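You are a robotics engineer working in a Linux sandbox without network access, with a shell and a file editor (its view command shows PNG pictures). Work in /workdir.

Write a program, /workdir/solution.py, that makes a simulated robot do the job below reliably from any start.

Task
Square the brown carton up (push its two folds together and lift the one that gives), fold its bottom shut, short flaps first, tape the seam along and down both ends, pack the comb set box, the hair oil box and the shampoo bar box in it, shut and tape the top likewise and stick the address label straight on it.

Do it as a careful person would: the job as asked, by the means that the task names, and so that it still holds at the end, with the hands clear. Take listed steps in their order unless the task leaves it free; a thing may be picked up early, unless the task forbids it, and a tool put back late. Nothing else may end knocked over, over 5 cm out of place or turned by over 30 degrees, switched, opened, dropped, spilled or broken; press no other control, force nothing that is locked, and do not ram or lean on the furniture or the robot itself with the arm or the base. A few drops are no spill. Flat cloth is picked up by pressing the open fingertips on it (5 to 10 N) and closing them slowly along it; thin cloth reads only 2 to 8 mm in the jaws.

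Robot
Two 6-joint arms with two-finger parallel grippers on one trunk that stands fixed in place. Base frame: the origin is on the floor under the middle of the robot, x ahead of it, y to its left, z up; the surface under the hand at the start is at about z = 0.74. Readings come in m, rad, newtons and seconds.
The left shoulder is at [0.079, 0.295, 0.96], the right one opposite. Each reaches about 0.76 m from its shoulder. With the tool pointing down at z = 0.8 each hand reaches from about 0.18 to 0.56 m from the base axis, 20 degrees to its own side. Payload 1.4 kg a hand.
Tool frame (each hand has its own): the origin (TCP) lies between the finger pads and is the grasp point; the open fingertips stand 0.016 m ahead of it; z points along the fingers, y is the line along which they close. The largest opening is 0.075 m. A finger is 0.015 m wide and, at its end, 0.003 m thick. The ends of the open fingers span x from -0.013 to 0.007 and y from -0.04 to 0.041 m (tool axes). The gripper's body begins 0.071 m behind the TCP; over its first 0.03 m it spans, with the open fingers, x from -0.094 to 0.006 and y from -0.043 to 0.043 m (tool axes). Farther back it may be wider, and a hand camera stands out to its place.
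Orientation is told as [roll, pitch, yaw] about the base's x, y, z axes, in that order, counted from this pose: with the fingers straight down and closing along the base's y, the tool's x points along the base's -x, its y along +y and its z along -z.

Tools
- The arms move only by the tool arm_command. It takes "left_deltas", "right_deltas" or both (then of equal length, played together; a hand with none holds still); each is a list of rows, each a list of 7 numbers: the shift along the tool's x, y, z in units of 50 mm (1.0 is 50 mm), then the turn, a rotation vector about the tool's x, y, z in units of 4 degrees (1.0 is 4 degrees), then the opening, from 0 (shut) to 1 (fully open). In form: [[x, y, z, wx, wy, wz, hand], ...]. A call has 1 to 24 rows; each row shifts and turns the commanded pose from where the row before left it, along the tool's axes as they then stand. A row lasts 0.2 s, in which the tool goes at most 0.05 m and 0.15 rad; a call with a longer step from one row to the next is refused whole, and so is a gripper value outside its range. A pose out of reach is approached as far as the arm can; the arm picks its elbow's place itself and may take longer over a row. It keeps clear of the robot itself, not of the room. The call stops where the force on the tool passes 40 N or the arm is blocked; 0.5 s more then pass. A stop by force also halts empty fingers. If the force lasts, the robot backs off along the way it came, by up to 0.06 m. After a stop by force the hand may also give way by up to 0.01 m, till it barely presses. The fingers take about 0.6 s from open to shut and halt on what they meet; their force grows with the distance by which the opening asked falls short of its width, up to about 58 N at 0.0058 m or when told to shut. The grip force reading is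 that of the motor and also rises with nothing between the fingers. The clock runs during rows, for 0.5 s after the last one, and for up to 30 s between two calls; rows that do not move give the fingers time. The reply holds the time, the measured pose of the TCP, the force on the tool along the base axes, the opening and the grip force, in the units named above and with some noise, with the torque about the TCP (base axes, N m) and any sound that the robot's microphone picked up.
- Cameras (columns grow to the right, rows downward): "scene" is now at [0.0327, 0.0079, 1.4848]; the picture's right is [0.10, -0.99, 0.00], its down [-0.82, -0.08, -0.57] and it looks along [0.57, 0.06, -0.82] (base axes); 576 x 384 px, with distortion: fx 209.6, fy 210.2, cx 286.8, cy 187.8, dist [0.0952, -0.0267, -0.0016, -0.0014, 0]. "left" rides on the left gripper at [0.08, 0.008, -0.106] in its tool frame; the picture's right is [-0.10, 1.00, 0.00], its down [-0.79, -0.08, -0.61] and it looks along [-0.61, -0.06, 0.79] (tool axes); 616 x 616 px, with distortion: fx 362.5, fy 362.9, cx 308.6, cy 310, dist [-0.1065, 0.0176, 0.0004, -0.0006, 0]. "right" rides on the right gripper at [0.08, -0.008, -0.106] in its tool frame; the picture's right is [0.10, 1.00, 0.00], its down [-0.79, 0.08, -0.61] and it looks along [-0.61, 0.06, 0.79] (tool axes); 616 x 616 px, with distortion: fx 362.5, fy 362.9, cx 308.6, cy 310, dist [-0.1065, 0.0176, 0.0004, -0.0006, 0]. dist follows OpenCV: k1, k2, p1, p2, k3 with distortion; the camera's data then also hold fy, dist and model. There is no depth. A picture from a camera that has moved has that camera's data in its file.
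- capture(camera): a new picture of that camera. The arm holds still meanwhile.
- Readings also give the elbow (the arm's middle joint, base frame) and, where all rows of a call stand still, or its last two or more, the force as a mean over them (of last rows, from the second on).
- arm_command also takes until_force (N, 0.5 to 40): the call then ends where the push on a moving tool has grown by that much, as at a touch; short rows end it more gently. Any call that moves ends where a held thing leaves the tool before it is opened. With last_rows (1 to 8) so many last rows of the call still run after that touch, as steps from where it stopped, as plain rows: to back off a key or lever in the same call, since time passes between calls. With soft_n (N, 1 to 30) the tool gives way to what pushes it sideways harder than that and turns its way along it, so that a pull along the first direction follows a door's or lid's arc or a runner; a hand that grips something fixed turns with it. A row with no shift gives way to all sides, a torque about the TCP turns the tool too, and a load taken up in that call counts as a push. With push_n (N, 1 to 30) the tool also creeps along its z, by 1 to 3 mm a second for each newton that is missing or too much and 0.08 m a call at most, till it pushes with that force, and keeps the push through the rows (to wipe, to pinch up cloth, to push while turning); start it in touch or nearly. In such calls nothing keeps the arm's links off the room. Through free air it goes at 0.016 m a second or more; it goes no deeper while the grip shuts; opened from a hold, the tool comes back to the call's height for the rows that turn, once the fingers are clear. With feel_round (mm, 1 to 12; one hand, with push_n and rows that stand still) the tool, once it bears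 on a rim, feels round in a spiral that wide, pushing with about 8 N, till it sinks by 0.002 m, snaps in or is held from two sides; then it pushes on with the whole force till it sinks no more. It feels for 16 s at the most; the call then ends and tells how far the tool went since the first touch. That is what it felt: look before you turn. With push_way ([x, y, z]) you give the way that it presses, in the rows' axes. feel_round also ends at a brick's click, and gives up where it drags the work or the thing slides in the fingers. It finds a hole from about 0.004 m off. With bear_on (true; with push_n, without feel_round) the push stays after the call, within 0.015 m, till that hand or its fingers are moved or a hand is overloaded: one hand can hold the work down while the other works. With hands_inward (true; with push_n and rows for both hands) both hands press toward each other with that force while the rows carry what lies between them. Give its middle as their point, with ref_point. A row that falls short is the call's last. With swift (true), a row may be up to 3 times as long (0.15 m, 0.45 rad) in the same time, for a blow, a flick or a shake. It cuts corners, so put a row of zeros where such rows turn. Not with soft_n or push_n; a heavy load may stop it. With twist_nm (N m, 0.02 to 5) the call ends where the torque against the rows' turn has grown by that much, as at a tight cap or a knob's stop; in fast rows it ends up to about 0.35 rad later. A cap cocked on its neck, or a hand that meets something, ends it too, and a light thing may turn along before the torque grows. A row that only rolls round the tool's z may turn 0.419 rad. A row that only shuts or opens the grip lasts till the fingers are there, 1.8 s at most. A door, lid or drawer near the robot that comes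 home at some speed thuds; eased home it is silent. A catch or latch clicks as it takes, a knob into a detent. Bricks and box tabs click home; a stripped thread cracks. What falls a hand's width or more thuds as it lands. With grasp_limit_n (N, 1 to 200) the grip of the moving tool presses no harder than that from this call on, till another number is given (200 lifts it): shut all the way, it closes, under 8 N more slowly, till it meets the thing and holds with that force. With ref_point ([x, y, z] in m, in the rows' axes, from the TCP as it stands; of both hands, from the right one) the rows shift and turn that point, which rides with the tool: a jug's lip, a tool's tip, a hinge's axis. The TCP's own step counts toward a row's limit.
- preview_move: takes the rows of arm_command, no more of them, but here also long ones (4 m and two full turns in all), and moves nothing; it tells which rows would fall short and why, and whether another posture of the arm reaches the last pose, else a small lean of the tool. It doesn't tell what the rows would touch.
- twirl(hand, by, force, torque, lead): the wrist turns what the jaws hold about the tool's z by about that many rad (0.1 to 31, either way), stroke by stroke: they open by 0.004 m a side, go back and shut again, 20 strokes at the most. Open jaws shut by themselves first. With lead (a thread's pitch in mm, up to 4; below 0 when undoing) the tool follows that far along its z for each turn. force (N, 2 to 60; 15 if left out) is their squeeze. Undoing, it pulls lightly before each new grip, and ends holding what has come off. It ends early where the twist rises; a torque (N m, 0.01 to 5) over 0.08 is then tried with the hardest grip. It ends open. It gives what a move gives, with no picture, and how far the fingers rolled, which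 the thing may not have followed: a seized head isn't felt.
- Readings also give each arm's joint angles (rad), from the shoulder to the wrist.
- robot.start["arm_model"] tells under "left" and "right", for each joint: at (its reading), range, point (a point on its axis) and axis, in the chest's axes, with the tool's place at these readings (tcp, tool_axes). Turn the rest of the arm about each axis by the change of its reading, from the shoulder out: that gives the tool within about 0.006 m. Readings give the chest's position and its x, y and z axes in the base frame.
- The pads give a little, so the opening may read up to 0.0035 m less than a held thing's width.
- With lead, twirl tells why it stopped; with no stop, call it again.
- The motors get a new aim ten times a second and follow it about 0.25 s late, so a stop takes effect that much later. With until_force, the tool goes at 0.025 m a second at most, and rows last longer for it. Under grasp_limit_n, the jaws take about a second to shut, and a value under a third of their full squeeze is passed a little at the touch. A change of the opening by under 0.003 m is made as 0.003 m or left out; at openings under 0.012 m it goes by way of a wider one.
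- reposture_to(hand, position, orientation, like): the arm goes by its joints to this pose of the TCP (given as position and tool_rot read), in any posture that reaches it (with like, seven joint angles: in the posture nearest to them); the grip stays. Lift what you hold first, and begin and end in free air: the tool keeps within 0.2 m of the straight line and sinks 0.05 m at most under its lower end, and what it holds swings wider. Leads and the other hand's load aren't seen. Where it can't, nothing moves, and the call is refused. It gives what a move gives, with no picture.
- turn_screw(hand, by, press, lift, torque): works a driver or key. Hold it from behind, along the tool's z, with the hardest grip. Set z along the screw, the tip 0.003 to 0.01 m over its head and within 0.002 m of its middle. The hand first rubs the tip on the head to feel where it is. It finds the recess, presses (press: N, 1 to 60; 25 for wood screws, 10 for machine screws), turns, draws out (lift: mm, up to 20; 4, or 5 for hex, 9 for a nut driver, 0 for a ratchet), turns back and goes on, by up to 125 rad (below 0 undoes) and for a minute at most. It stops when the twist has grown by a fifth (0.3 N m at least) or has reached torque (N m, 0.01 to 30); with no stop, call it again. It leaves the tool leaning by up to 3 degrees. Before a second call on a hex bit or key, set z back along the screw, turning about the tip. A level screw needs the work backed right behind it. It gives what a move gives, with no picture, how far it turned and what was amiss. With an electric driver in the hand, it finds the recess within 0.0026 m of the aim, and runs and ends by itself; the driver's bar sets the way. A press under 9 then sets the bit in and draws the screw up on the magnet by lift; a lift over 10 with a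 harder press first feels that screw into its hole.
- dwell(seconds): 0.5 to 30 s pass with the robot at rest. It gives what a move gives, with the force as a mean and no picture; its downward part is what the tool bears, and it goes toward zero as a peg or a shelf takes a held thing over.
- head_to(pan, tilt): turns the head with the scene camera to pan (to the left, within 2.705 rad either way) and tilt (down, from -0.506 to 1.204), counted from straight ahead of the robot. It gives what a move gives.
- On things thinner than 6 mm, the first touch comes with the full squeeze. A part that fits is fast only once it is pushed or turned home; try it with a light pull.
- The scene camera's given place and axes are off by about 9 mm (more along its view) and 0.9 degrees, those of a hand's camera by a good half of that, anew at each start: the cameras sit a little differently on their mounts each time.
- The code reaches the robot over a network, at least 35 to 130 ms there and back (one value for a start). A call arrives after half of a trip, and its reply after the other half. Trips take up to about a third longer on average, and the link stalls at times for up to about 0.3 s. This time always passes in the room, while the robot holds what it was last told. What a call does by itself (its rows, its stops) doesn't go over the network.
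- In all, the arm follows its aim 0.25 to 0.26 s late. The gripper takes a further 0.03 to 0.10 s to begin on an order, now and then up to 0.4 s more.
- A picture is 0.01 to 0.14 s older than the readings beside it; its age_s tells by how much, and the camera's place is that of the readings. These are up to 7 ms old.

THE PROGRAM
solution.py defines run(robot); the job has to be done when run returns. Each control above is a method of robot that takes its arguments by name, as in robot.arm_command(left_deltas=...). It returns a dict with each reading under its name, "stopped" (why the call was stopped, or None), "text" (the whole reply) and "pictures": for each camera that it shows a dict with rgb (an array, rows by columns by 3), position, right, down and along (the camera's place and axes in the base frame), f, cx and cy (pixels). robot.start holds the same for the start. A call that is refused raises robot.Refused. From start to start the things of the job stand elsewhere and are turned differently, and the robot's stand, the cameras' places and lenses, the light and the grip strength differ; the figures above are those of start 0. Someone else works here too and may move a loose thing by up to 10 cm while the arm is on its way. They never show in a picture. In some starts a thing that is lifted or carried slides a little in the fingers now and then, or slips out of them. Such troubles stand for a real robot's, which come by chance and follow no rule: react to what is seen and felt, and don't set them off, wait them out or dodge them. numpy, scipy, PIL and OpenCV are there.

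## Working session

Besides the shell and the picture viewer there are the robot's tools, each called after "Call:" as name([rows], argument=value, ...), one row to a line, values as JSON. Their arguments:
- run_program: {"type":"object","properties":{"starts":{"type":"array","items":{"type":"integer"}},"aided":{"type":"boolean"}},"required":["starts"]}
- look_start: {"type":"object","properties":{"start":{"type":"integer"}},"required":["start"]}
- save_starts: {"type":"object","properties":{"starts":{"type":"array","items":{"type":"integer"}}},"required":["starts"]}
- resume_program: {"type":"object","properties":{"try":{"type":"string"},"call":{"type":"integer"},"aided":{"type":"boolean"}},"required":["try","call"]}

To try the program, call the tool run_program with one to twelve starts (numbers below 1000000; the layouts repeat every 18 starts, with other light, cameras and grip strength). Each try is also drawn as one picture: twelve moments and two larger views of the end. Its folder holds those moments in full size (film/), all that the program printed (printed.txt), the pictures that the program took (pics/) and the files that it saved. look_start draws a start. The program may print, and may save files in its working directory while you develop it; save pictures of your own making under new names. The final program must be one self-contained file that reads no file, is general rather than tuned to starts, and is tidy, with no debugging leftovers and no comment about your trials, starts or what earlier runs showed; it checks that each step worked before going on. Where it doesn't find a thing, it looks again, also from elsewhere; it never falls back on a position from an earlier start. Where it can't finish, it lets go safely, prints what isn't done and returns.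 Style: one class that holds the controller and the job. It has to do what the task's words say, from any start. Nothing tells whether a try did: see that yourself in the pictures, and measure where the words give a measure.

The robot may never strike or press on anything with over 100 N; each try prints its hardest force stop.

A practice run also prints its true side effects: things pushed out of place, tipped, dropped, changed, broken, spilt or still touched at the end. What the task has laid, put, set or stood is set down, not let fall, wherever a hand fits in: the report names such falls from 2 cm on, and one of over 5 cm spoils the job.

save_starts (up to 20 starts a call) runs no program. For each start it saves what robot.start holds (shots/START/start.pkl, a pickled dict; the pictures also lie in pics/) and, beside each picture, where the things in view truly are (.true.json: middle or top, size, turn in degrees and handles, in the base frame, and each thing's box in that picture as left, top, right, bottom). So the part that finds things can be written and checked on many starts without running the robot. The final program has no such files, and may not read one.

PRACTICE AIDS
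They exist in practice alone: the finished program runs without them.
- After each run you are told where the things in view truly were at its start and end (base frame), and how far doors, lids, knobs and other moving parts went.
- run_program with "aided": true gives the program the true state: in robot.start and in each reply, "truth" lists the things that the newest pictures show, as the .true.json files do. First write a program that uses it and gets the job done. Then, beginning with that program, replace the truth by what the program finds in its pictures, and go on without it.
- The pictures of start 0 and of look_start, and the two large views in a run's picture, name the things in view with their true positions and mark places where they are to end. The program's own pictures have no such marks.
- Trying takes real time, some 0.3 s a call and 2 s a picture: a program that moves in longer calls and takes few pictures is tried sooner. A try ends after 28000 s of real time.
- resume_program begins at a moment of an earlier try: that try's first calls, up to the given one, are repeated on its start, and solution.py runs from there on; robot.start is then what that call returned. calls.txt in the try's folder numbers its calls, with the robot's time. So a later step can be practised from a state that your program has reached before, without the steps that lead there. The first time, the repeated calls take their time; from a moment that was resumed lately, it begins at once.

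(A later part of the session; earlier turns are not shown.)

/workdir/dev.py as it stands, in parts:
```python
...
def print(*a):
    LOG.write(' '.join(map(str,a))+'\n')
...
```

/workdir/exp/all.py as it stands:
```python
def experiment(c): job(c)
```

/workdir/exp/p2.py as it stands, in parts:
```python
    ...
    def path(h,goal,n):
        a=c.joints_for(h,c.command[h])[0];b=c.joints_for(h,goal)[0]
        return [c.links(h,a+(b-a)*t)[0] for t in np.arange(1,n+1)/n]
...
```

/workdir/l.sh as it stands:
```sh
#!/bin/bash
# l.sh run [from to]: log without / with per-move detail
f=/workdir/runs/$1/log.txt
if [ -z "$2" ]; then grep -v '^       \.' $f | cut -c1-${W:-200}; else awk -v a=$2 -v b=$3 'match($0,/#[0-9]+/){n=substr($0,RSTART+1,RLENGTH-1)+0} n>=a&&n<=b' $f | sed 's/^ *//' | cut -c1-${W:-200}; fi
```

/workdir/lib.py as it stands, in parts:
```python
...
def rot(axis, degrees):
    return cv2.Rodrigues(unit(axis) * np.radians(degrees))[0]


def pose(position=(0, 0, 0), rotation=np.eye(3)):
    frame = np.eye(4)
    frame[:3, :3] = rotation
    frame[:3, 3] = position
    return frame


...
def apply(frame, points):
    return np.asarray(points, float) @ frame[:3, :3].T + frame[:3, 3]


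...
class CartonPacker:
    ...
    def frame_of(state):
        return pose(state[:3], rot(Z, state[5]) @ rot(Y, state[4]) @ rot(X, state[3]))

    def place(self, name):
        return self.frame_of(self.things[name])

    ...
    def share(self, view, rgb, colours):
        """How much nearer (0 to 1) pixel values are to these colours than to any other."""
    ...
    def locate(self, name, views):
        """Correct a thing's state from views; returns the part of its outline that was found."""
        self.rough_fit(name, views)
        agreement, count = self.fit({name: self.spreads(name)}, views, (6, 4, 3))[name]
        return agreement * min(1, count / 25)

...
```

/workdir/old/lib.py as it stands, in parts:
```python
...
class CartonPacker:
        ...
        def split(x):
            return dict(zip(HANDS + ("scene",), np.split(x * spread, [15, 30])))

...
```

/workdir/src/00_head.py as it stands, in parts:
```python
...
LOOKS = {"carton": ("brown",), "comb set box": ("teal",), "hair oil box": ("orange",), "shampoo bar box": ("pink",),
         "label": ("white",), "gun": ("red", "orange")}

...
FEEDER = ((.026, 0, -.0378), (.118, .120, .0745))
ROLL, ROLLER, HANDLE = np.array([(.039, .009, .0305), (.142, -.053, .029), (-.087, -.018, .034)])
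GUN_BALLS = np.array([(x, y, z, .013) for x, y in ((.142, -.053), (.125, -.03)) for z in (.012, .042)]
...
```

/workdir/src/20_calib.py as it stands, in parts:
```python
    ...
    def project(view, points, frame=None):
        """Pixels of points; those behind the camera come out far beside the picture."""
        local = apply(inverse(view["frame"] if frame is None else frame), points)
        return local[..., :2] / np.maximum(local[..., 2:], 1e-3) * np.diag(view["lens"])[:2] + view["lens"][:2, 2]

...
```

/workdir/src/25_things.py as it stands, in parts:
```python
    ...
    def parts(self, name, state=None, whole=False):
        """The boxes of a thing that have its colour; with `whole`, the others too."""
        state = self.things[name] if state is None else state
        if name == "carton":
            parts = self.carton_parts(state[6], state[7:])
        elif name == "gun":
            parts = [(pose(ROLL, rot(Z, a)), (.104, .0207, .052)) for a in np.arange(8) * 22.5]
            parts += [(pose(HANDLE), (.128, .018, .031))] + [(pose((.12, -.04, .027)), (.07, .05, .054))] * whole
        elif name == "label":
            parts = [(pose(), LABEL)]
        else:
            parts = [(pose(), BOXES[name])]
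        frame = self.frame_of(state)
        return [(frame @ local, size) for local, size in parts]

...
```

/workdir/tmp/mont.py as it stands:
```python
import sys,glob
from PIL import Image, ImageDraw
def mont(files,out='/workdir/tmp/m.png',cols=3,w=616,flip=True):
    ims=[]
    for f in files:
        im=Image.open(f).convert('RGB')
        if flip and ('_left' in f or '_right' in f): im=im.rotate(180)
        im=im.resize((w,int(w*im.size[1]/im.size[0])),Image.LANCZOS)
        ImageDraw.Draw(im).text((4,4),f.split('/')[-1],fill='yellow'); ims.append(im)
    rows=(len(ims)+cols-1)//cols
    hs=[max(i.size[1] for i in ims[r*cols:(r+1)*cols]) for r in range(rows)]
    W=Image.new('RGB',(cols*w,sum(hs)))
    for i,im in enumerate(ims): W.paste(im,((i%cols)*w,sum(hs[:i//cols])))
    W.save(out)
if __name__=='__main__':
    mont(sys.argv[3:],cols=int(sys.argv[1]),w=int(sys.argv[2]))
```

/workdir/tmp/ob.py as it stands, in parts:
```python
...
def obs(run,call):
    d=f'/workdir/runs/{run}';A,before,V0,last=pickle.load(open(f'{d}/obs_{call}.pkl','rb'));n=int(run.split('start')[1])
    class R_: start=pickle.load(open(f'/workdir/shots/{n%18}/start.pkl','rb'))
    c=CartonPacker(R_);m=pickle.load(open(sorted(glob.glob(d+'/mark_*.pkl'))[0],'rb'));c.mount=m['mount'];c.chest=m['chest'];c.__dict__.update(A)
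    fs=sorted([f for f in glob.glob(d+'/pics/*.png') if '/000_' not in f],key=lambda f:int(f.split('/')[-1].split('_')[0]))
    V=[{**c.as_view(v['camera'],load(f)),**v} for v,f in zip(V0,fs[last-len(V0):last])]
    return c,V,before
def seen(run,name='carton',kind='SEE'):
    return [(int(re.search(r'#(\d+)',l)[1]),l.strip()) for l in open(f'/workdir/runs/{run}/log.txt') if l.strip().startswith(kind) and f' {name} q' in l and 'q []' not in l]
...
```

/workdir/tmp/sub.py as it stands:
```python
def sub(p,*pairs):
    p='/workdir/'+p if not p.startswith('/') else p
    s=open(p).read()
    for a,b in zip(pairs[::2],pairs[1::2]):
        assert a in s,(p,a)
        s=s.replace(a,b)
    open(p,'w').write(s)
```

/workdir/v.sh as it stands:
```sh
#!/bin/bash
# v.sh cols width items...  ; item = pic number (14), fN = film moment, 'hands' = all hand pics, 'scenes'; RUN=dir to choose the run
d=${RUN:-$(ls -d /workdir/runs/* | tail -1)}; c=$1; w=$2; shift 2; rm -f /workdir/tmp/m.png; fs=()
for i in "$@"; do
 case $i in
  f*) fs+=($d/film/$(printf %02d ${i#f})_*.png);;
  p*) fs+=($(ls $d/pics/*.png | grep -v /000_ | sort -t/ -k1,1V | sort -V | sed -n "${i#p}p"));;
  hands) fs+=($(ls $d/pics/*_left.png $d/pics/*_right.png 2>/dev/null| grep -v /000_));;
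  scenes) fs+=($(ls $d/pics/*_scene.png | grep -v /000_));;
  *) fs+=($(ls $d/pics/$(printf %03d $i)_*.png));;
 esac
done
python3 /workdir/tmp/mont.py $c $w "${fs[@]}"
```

View /workdir/tmp/m.png

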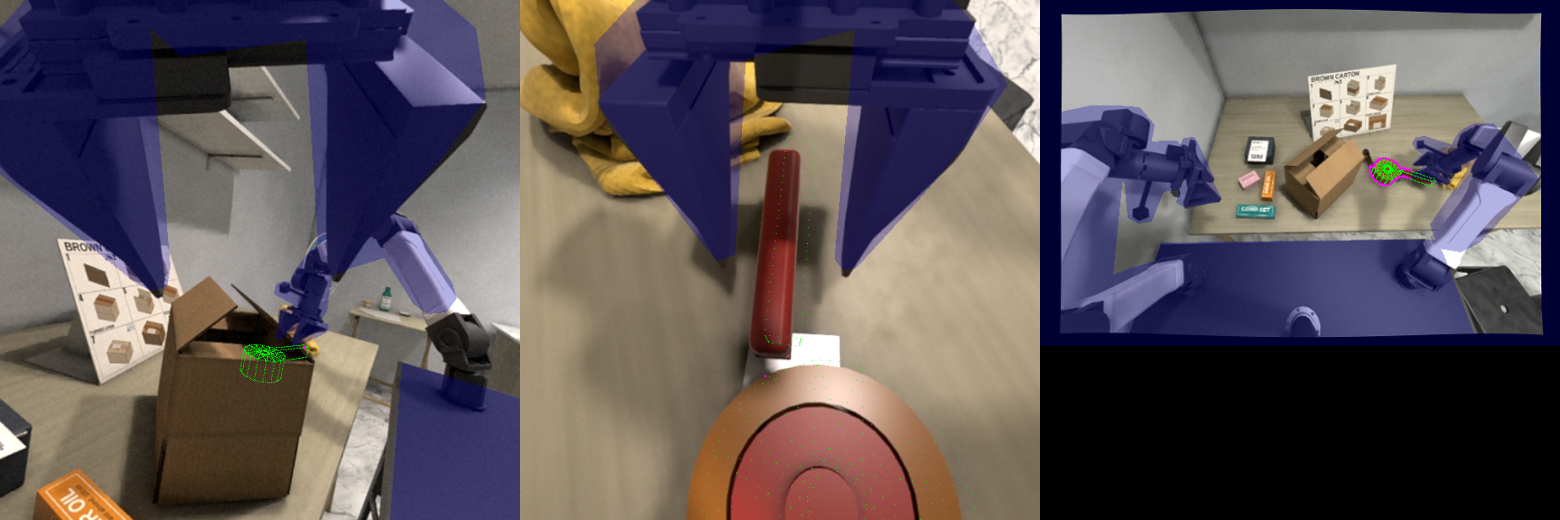

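```bash
cd /workdir/tmp && cat > g1.py <<'E'
from ob import *
ims=[]
for run,call in (('070_start16',364),('070_start16',338),('070_start16',424)):
    c,V,before=obs(run,call)
    v=V[1];print(before,c.things['gun'],v['frame'][:3,3])
    im=v['rgb'].copy()
    for st,col in ((before,(0,255,0)),(c.things['gun'],(0,0,255))):
        G=c.frame_of(st)
        for z in (.0045,.0565):
            P=np.array([(.039+.052*np.cos(a),.009+.052*np.sin(a),z) for a in np.linspace(0,6.3,60)])
            cv2.polylines(im,[c.project(v,apply(G,P)).astype(np.int32)],False,col,1)
        P=np.array([(-.151,-.027,.0495),(-.023,-.027,.0495),(-.023,-.009,.0495),(-.151,-.009,.0495)])
        cv2.polylines(im,[c.project(v,apply(G,P)).astype(np.int32)],True,col,1)
    ims.append(im)
cv2.imwrite('m.png',np.hstack(ims)[...,::-1])
E
python3 g1.py; cat ../src/20_calib.py | head -90
```

```text
[ 0.461  -0.4177  0.74    0.      0.     65.1157] [ 0.4769 -0.4006  0.74    0.      0.     65.4921] [ 0.4715 -0.4232  0.9437]
[  0.4477  -0.4491   0.74     0.       0.     -10.9357] [  0.4494  -0.4488   0.74     0.       0.     -10.7   ] [ 0.2871 -0.4438  0.9165]
[ 0.4608 -0.4187  0.74    0.      0.     65.1227] [ 0.4687 -0.4177  0.74    0.      0.     65.9815] [ 0.4722 -0.425   0.9448]

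    # ------------------------------------------------------------------ cameras

    @staticmethod
    def given_frame(picture):
        u, _, v = np.linalg.svd(np.column_stack([picture["right"], picture["down"], picture["along"]]))
        return pose(picture["position"], u @ v)

    def looks(self, *cameras):
        """Views from these cameras, once the arms have come to rest."""
        self.call("dwell", seconds=0.6)
        return [self.as_view(c, self.call("capture", camera=c)["pictures"][c]) for c in cameras]

    def as_view(self, camera, picture):
        """A picture without its distortion, with the camera's place and the arms' postures."""
        lens = np.array([[picture["f"], 0, picture["cx"]], [0, picture.get("fy", picture["f"]), picture["cy"]], [0, 0, 1]])
        rgb = np.asarray(picture["rgb"], np.uint8)
        maps = cv2.initUndistortRectifyMap(lens, np.array(picture.get("dist", np.zeros(5)), float), None, lens,
                                           rgb.shape[1::-1], cv2.CV_32FC1)
        view = {"camera": camera, "lens": lens, "given": self.given_frame(picture),
                "rgb": cv2.remap(rgb, *maps, cv2.INTER_CUBIC),
                "valid": cv2.remap(np.ones(rgb.shape[:2], np.uint8), *maps, cv2.INTER_NEAREST),
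                "arms": {h: (self.joints_for(h, self.reading(h))[0], self.width(h)) for h in HANDS}}
        if camera in HANDS:
            view["q"] = self.joints_for(camera, view["given"] @ inverse(self.mount[camera]))[0]
        view["frame"] = self.camera_frame(view, self.errors)
        return view

    def camera_frame(self, view, errors):
        camera, error = view["camera"], errors[view["camera"]]
        base = self.true_pose(camera, view["q"], error) @ self.mount[camera] if camera in HANDS else view["given"]
        return base @ pose(error[-6:-3], cv2.Rodrigues(error[-3:])[0])

    @staticmethod
    def project(view, points, frame=None):
        """Pixels of points; those behind the camera come out far beside the picture."""
        local = apply(inverse(view["frame"] if frame is None else frame), points)
        return local[..., :2] / np.maximum(local[..., 2:], 1e-3) * np.diag(view["lens"])[:2] + view["lens"][:2, 2]

    @staticmethod
    def sight_lines(view, pixels):
        """Unit directions of pixels, in the camera's axes."""
        lines = np.column_stack([(pixels - view["lens"][:2, 2]) / np.diag(view["lens"])[:2], np.ones(len(pixels))])
        return lines / np.linalg.norm(lines, axis=1, keepdims=True)

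    # ------------------------------------------------------------------ self-calibration

    @staticmethod
    def split_errors(scaled):
        return dict(zip(CAMERAS, np.split(scaled * ERROR_SPREAD, [15, 30])))

    def error_prior(self, scaled):
        """Residuals that keep the errors likely, and the hands about where they are read."""
        drift = []
        for h in HANDS:
            usual = pose((0.38, 0.17 * SIDE[h], 0.85), down())
            drift.append(self.true_pose(h, self.joints_for(h, usual)[0], self.split_errors(scaled)[h])[:3, 3] - usual[:3, 3])
        return np.r_[scaled, np.ravel(drift) / 0.005]

    def adopt_errors(self, scaled, views):
        self.errors = self.split_errors(scaled)
        for view in views:
            view["frame"] = self.camera_frame(view, self.errors)
            view.pop("clear", None)
        for h in HANDS:
            self.aim[h] = self.true_pose(h, self.joints_for(h, self.command[h])[0] - self.drag[h])

    def tracks(self, views):
        """Features seen in three or more views: for each sighting its view, its feature and its sight line."""
        sift, equalise, lines, codes = cv2.SIFT_create(900, contrastThreshold=0.015), cv2.createCLAHE(3, (6, 6)), [], []
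        for view in views:
            zoom = 2 if view["camera"] == "scene" else 1
            grey = equalise.apply(cv2.cvtColor(view["rgb"], cv2.COLOR_RGB2GRAY))
            keys, code = sift.detectAndCompute(cv2.resize(grey, None, fx=zoom, fy=zoom, interpolation=cv2.INTER_CUBIC), None)
            lines.append(self.sight_lines(view, (np.array([k.pt for k in keys]) + 0.25) / zoom - 0.5))
            codes.append(np.sqrt(code / code.sum(1, keepdims=True)))
        first, links = np.cumsum([0] + [len(c) for c in codes]), [np.zeros((0, 2), int)]
        for i, j in itertools.combinations(range(len(views)), 2):
            likeness = codes[i] @ codes[j].T
            rows, best = np.arange(len(likeness)), likeness.argmax(1)
            top = likeness[rows, best]
            mutual = top >= likeness.max(0)[best]
            likeness[rows, best] = 0
            moved = np.linalg.norm(lines[i] - lines[j][best], axis=1) > 0.012
            rows = rows[mutual & moved & (1 - top < 0.64 * (1 - likeness.max(1)))]
            if len(rows) < 12:
                continue
            a, b = lines[i][rows], lines[j][best[rows]]
            inliers = cv2.findEssentialMat(a[:, :2] / a[:, 2:], b[:, :2] / b[:, 2:], np.eye(3), cv2.RANSAC, 0.99, 0.003, 200)[1]
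            if inliers is not None and inliers.sum() >= 12:
```

View /workdir/tmp/m.png

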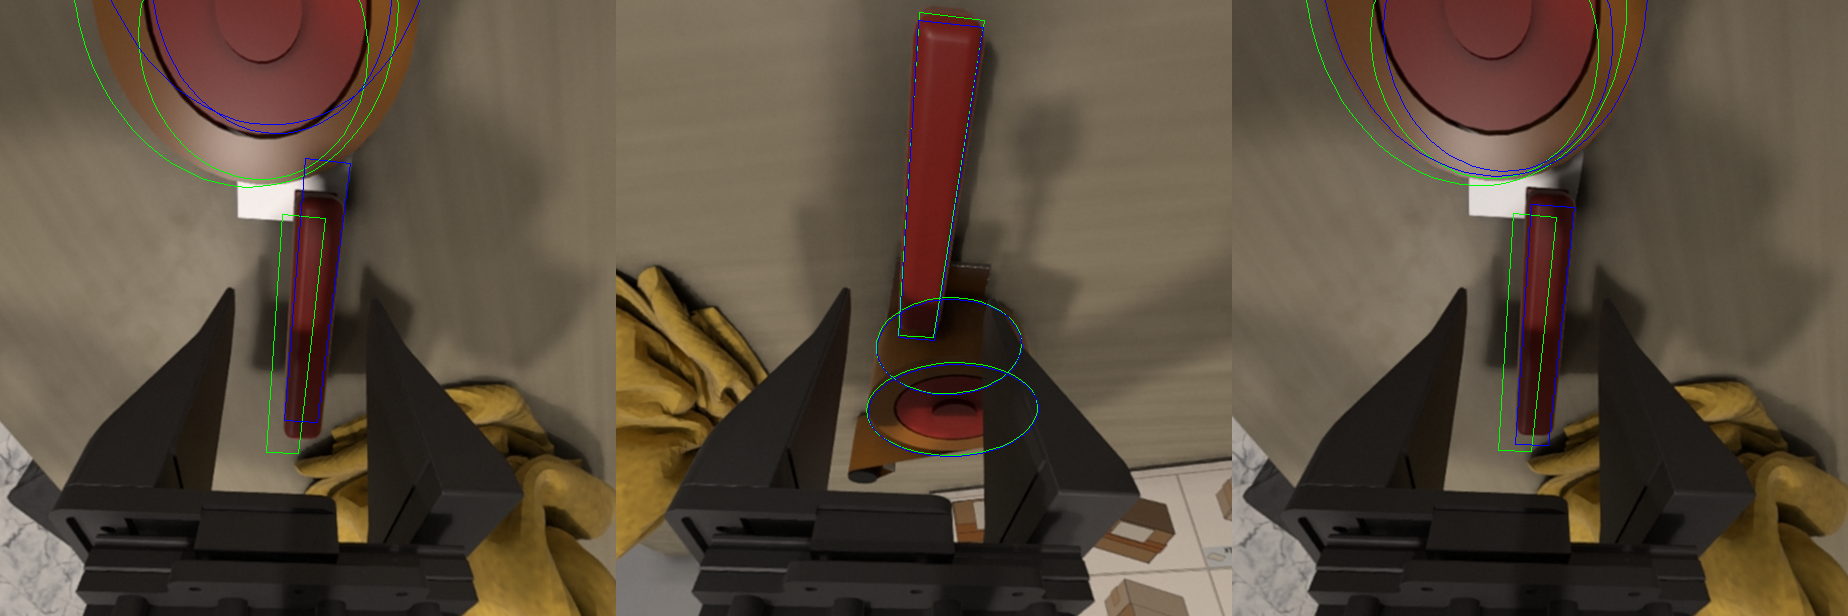

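```bash
cd /workdir/tmp && cat > g2.py <<'E'
from ob import *
import lib
P=dict(r=.037,z=.055,x0=-.150,x1=-.020,w=.018,z0=.0185,z1=.0495)
old=CartonPacker.parts
def parts(s,name,state=None,whole=False):
    if name!='gun' or whole: return old(s,name,state,whole)
    state=s.things[name] if state is None else state;F=s.frame_of(state)
    p=[(pose((.039,.009,P['z']),rot(Z,a)),(2*P['r']*.981,2*P['r']*.195,.001)) for a in np.arange(8)*22.5]
    p+=[(pose(((P['x0']+P['x1'])/2,-.018,(P['z0']+P['z1'])/2)),(P['x1']-P['x0'],P['w'],P['z1']-P['z0']))]
    return [(F@l,z) for l,z in p]
CartonPacker.parts=parts
D=[]
for run in ('070_start16','070_start0','070_start10','070_start3','070_start14'):
    for kind in ('SEE','glance'):
        for call,l in seen(run,'gun',kind)[:3]:
            c,V,before=obs(run,call);c.colours={**c.colours,'gun':('red','pink')};c.things['gun']=before;D.append((run,call,kind,c,V,before,l))
def go(pr=False):
    tot=[]
    for run,call,kind,c,V,before,l in D:
        c.things['gun']=before
        q=c.locate('gun',V);tot.append(q)
        if pr: print(run,call,kind,round(q,2),((c.things['gun']-before)[[0,1,5]]*(1e3,1e3,1)).round(1),l.split('q')[1][:60])
    return np.mean(tot)
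print(go(True))
ims=[]
for i in (0,3,4):
    run,call,kind,c,V,before,l=D[i];v=V[1];im=v['rgb'].copy();G=c.place('gun')
    Q=np.array([(.039+P['r']*np.cos(a),.009+P['r']*np.sin(a),P['z']) for a in np.linspace(0,6.3,60)])
    cv2.polylines(im,[c.project(v,apply(G,Q)).astype(np.int32)],False,(0,255,0),1)
    for z in (P['z0'],P['z1']):
        Q=np.array([(x,-.018+s*P['w']/2,z) for x,s in((P['x0'],1),(P['x1'],1),(P['x1'],-1),(P['x0'],-1))])
        cv2.polylines(im,[c.project(v,apply(G,Q)).astype(np.int32)],True,(0,255,0),1)
    m=c.share(v,v['rgb'],('red','pink'))>.5
    e=m^cv2.erode(m.astype(np.uint8),np.ones((3,3)))>0;im[e]=(0,160,255)
    ims.append(im)
cv2.imwrite('m.png',np.hstack(ims)[...,::-1])
E
python3 g2.py
```

```text
070_start16 333 SEE 0.91 [-2.4 -0.8  0. ]  [0.87] [ 0.448 -0.449] -10.9  off [ 1. -2.] 0.1 tilt 0
070_start16 359 SEE 0.88 [-8.5  2.1 -1.4]  [0.84] [ 0.461 -0.418] 65.1  off [-3. -3.] -0.9 tilt 0
070_start16 379 SEE 0.88 [-15.3 -17.3  -0.9]  [0.86] [ 0.461 -0.418] 65.2  off [-3. -3.] -0.8 tilt 0
070_start16 338 glance 0.67 [-1.1  1.5  0.3]  [0.78] [ 0.449 -0.449] -10.7  off [ 2. -2.] 0.3 tilt 0
070_start16 364 glance 0.73 [6.5 0.4 1.1]  [0.3] [ 0.477 -0.401] 65.5  off [13. 14.] -0.5 tilt 0
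070_start16 384 glance 0.75 [6.8 0.3 1. ]  [0.3] [ 0.476 -0.403] 65.5  off [12. 12.] -0.5 tilt 0
070_start0 327 SEE 0.86 [-0.4 -0.7  0.1]  [0.86] [ 0.476 -0.409] 1.1  off [-7. -5.] -0.9 tilt 0
070_start0 359 SEE 0.94 [-6.5  1.7 -1.9]  [0.86] [ 0.463 -0.419] 64.3  off [-8. -6.] -1.7 tilt 0
070_start0 379 SEE 0.95 [-10.4 -15.4   0.1]  [0.83] [ 0.463 -0.419] 64.3  off [-8. -6.] -1.7 tilt 0
070_start0 332 glance 0.78 [ 0.6 -0.4  0.9]  [0.66] [ 0.477 -0.407] 3.1  off [-6. -3.] 1.1 tilt 0
070_start0 364 glance 0.76 [1.7 1.6 0.7]  [0.34] [ 0.474 -0.404] 63.9  off [3. 9.] -2.1 tilt 0
070_start0 384 glance 0.81 [1.6 2.5 0.9]  [0.34] [ 0.474 -0.404] 64.0  off [3. 9.] -2.0 tilt 0
070_start10 315 SEE 0.95 [-0.4 -3.4 -1.4]  [0.91] [ 0.378 -0.4  ] 25.4  off [-9. -1.] -0.6 tilt 0
070_start10 320 glance 0.75 [ 0.1 -1.   0.5]  [0.62] [ 0.38 -0.4 ] 25.9  off [-7. -1.] -0.1 tilt 0
070_start3 291 SEE 0.9 [-0.2 -0.7  0.2]  [0.9] [ 0.489 -0.448] 9.0  off [-6. -3.] -1.0 tilt 0
070_start3 320 SEE 0.93 [-3.3  2.7 -1.5]  [0.83] [ 0.466 -0.418] 64.6  off [-6. -4.] -1.4 tilt 0
070_start3 340 SEE 0.95 [-11.1 -15.   -0.1]  [0.84] [ 0.466 -0.419] 64.5  off [-6. -5.] -1.5 tilt 0
070_start3 296 glance 0.75 [-1.7 -1.4  0.2]  [0.72] [ 0.492 -0.449] 10.4  off [-3. -4.] 0.4 tilt 0
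070_start3 325 glance 0.81 [2.7 0.7 0.6]  [0.34] [ 0.478 -0.404] 64.2  off [ 6. 10.] -1.8 tilt 0
070_start3 345 glance 0.76 [3.1 1.3 1.7]  [0.33] [ 0.477 -0.405] 64.1  off [5. 9.] -1.9 tilt 0
070_start14 290 SEE 0.92 [-0.1  0.5  0.3]  [0.93] [ 0.45  -0.461] 9.0  off [-5.  0.] -1.0 tilt 0
070_start14 314 SEE 0.94 [-2.7  1.2 -1.4]  [0.85] [ 0.467 -0.419] 64.8  off [-6. -3.] -1.2 tilt 0
070_start14 334 SEE 0.93 [ -9.  -15.   -0.2]  [0.86] [ 0.467 -0.42 ] 64.7  off [-6. -4.] -1.3 tilt 0
070_start14 295 glance 0.82 [-1.5 -1.9  0.6]  [0.73] [ 0.451 -0.463] 10.3  off [-4. -2.] 0.3 tilt 0
070_start14 319 glance 0.77 [0.9 0.1 0.7]  [0.3] [ 0.476 -0.406] 64.5  off [ 3. 10.] -1.5 tilt 0
070_start14 339 glance 0.77 [1.1 1.  0.9]  [0.32] [ 0.477 -0.406] 64.5  off [ 4. 10.] -1.5 tilt 0
0.8409626825752301
```

View /workdir/tmp/m.png

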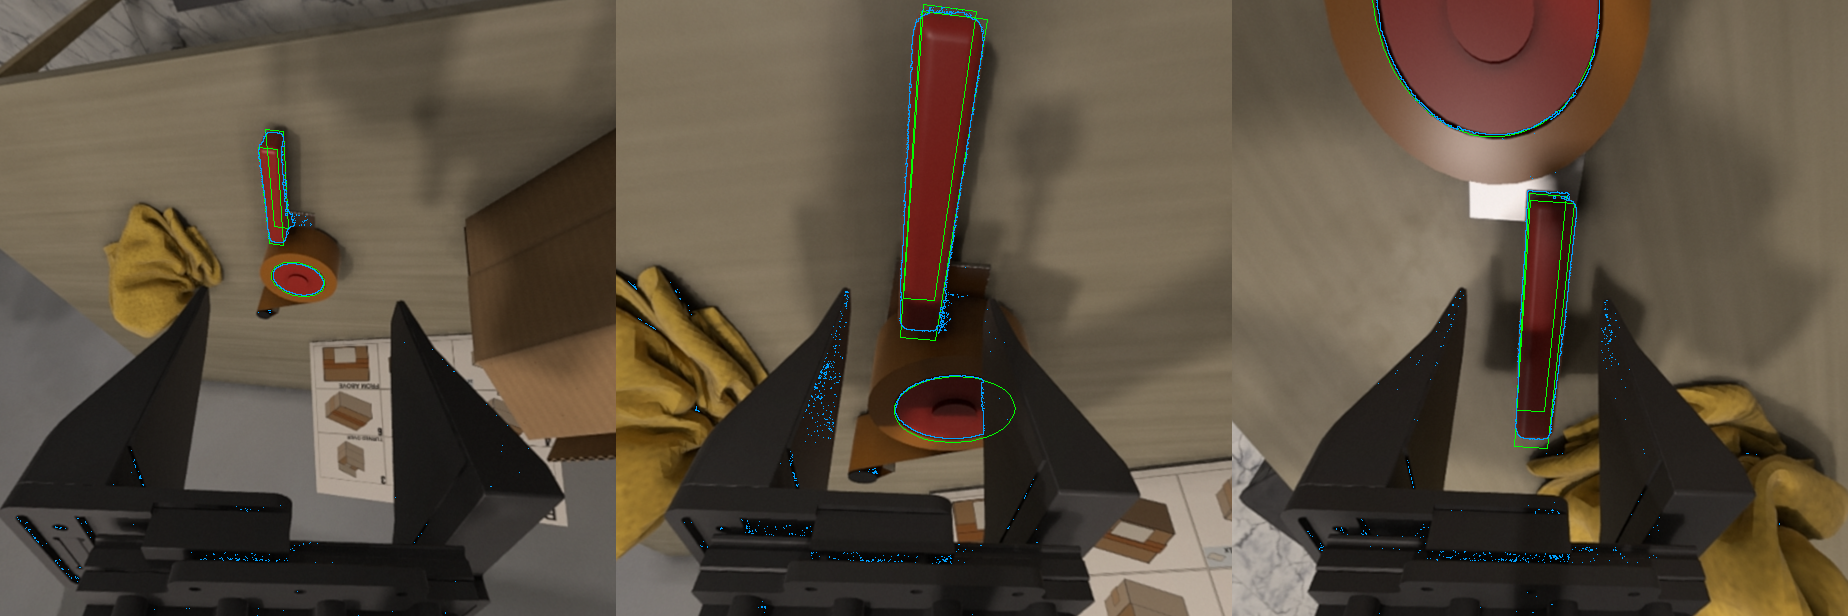

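```bash
cd /workdir && python3 - <<'E'
import sys;sys.path.insert(0,'tmp')
from sub import sub
sub('src/25_things.py','''            parts = [(pose(ROLL, rot(Z, a)), (.104, .0207, .052)) for a in np.arange(8) * 22.5]
            parts += [(pose(HANDLE), (.128, .018, .031))]''','''            across, thick = (.106, .054) if whole else (.0725, .001)
            parts = [(pose(HUB - thick / 2 * Z, rot(Z, a)), (across, across / 5, thick)) for a in np.arange(8) * 22.5]
            parts += [(pose(HANDLE), (.128, .019, .03))]''')
sub('src/00_head.py','ROLL, ROLLER, HANDLE = np.array([(.039, .009, .0305), (.142, -.053, .029), (-.087, -.018, .034)])','HUB, ROLLER, HANDLE = np.array([(.039, .009, .0555), (.142, -.053, .029), (-.085, -.018, .0325)])','"gun": ("red", "orange")','"gun": ("red", "pink")')
E
grep -n "ROLL\b" src/*.py; ./build.sh exp/all.py; W=190 ./l.sh 070_start13 | sed -n '1,22p'; ./l.sh 070_start13 108 126;  RUN=runs/070_start16 ./v.sh 3 560 p142 p143 p144 p148 p149 p150
```

```text
{'carton': 0.95, 'gun': 0.79, 'label': 0.9, 'comb set box': 0.77, 'hair oil box': 0.63, 'shampoo bar box': 0.92} [ 0.54  0.62 -0.23  5.  ] ['feeder', 'table', 'wall', 'leaflet', 'cloth 4']
=== MARK 0 at call 61 t=54 cpu=35
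 DO #61 slide_flat 3.20 x=0.446 y=-0.0467 yaw=-10.5 along=0.0242 tilt=10 lean=11.8 right-gun=2.3@slide_flat+18 left-feeder=0.6@slide_flat+19 carton-leaflet=0.2@slide_flat+10
    glance #67 p36 carton q [0.86] [ 0.3   -0.061] -1.4 [2. 0. 0. 0. 0.] TRUE W=2  off [-5. -2.] -0.4 tilt 0
  SEE #81 p39 carton q [0.95] [ 0.442 -0.046] -10.1 [1. 0. 0. 0. 0.] TRUE W=2  off [-4. -1.] -0.1 tilt 0
 DO #81 lift_fold 1.22 along=-0.0485 tilt=17.4 lean=33.1 pitch=61 swing=30.9 left-body=0.9@press+1
    glance #87 p42 carton q [0.83] [ 0.442 -0.046] -10.1 [1. 0. 0. 0. 0.] TRUE W=2  off [-4. -1.] -0.1 tilt 0
  SEE #109 p45 carton q [0.79] [ 0.448 -0.044] -9.9 [38.  0.  0.  0.  0.] TRUE W=39 bb=1 off [-3. -0.] 0.1 tilt 0
 DO #109 overfold(133,) 2.94 along=-0.0103 tilt=54.4 lean=21.7 pitch=57.7 swing=23.4 carton-feeder=1.5@overfold+19 carton-label=1.0@overfold+19 carton-leaflet=0.4@overfold+19
    glance #115 p48 carton q [0.69] [ 0.448 -0.044] -9.9 [38.  0.  0.  0.  0.] TRUE W=39 bb=1 off [-3. -0.] 0.1 tilt 0
   #118 STOP overfold+17 stopped in row 17 (left hand): the force on the tool passed its limit at 40 N (the readings are from after the stop); the commanded pose is now the me [] {'left': 0.
Trouble in trying to square the carton up: the arms were stopped (stopped in row 17 (left hand): the force on the tool passed its limit at 40 N (the readings are from after the stop); the co
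  SEE #128 p51 carton q [0.78] [ 0.458 -0.003] -0.3 [39.  0.  0.  0.  0.] TRUE W=40 bb=1 fb=1 lb=1 off [-2. -0.] 0.7 tilt 0
 DO #128 overfold(133,) 92.45 along=-0.0077 tilt=55.4 lean=19.4 pitch=55.5 swing=14 carton-feeder=90.5@overfold+19 carton-label=1.0@overfold+19 carton-leaflet=0.9@overfold+19
Trouble in trying to square the carton up: there is no room for it.
   #132 STOP back_off+10 None ['right hand out of reach, approached as far as the arm can: row 2 (row 2: joint 4 at its end (1 is at the shoulder); short by 0.016 m and 0.035 rad)'] {'left':
  SEE #139 p54 carton q [0.77] [ 0.457 -0.003] -0.5 [39.  0.  0.  0.  0.] TRUE W=40 bb=1 fb=1 lb=1 off [-3. -0.] 0.5 tilt 0
 DO #139 overfold(133,) 92.29 along=-0.00938 tilt=56 lean=18.8 pitch=56.5 swing=15.2 carton-feeder=90.5@overfold+19 carton-label=1.0@overfold+19 carton-leaflet=0.7@overfold+19
Trouble in trying to square the carton up: there is no room for it.
  SEE #149 p57 carton q [0.77] [ 0.457 -0.003] -0.5 [39.  0.  0.  0.  0.] TRUE W=40 bb=1 fb=1 lb=1 off [-3. -0.] 0.5 tilt 0
 DO #149 overfold(133,) 92.32 along=-0.00737 tilt=55 lean=18.8 pitch=56.2 swing=15.3 carton-feeder=90.5@overfold+19 carton-label=1.0@overfold+19 carton-leaflet=0.7@overfold+19
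Trouble in trying to square the carton up: there is no room for it.
SEE #109 p45 carton q [0.79] [ 0.448 -0.044] -9.9 [38.  0.  0.  0.  0.] TRUE W=39 bb=1 off [-3. -0.] 0.1 tilt 0
DO #109 overfold(133,) 2.94 along=-0.0103 tilt=54.4 lean=21.7 pitch=57.7 swing=23.4 carton-feeder=1.5@overfold+19 carton-label=1.0@overfold+19 carton-leaflet=0.4@overfold+19
.#110 overfold+12 l miss [-4.  3. -1.] F [ 2. -1. -3.] w 0
.#111 overfold+13 r miss [-6.  3. -2.] F [ 2.  2. -2.] w 0
glance #115 p48 carton q [0.69] [ 0.448 -0.044] -9.9 [38.  0.  0.  0.  0.] TRUE W=39 bb=1 off [-3. -0.] 0.1 tilt 0
.#116 overfold+15 l miss [-1. -1.  1.] F [ 3. -2. -4.] w 0
.#117 overfold+16 l miss [-6.  1.  1.] F [  6.  -5. -16.] w 0
#118 STOP overfold+17 stopped in row 17 (left hand): the force on the tool passed its limit at 40 N (the readings are from after the stop); the commanded pose is now the me [] {'left': 0.065, 'right':
Trouble in trying to square the carton up: the arms were stopped (stopped in row 17 (left hand): the force on the tool passed its limit at 40 N (the readings are from after the stop); the commanded po
.#119 back_off+6 l miss [ 0.  0. -0.] F [-1.  0.  1.] w 0
.#120 back_off+10 l miss [-4.  4. -7.] F [-4.  2.  6.] w 0
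.#121 back_off+6 r miss [-1.  2.  1.] F [-0. -1.  0.] w 0
.#122 back_off+10 r miss [-2.  5.  3.] F [-0. -1. -0.] w 0
```

View /workdir/tmp/m.png

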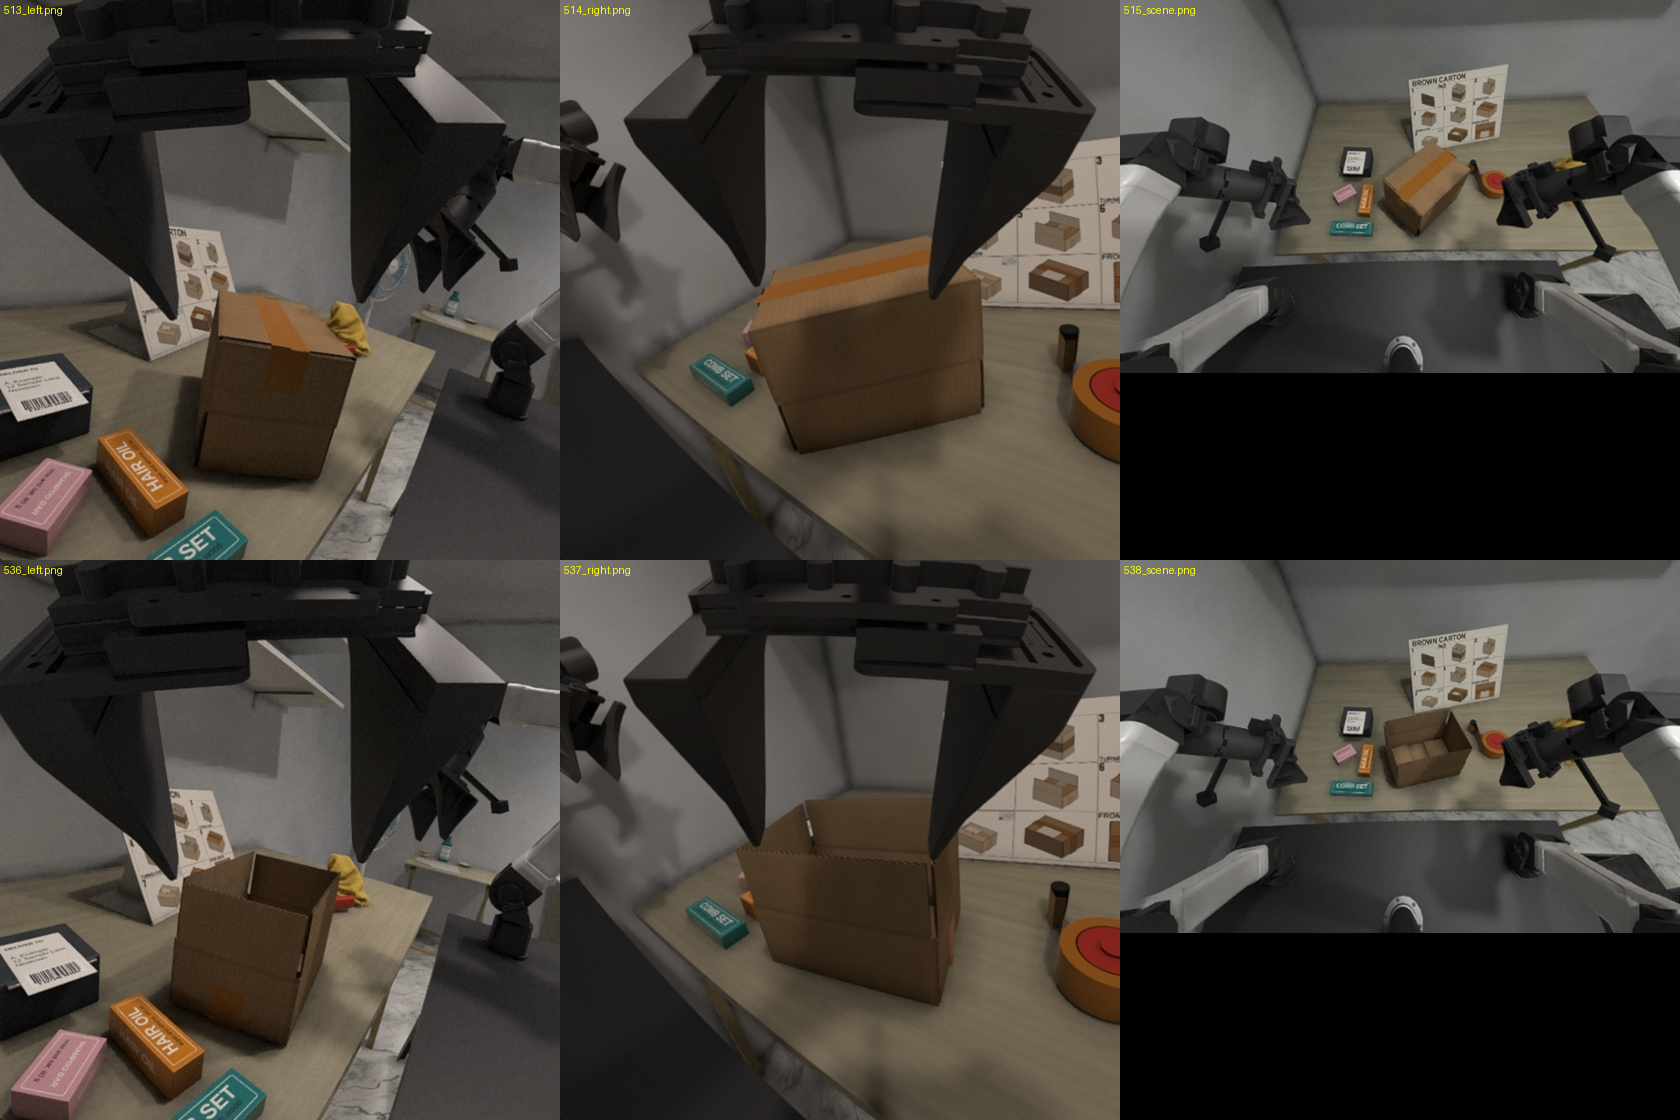

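```bash
cd /workdir && ls runs/070_start13/film; grep -n "^118\|^117\|^119" runs/070_start13/calls.txt | cut -c1-300; RUN=runs/070_start13 ./v.sh 3 560 p46 p47 p48 p49 p50 p51
```

```text
00_0s.png
01_12s.png
02_28s.png
03_45s.png
04_87s.png
05_102s.png
06_127s.png
07_150s.png
08_171s.png
09_205s.png
10_225s.png
11_244s.png
117:117 186.4 s arm_command
118:118 190.4 s arm_command
119:119 191.2 s arm_command
```

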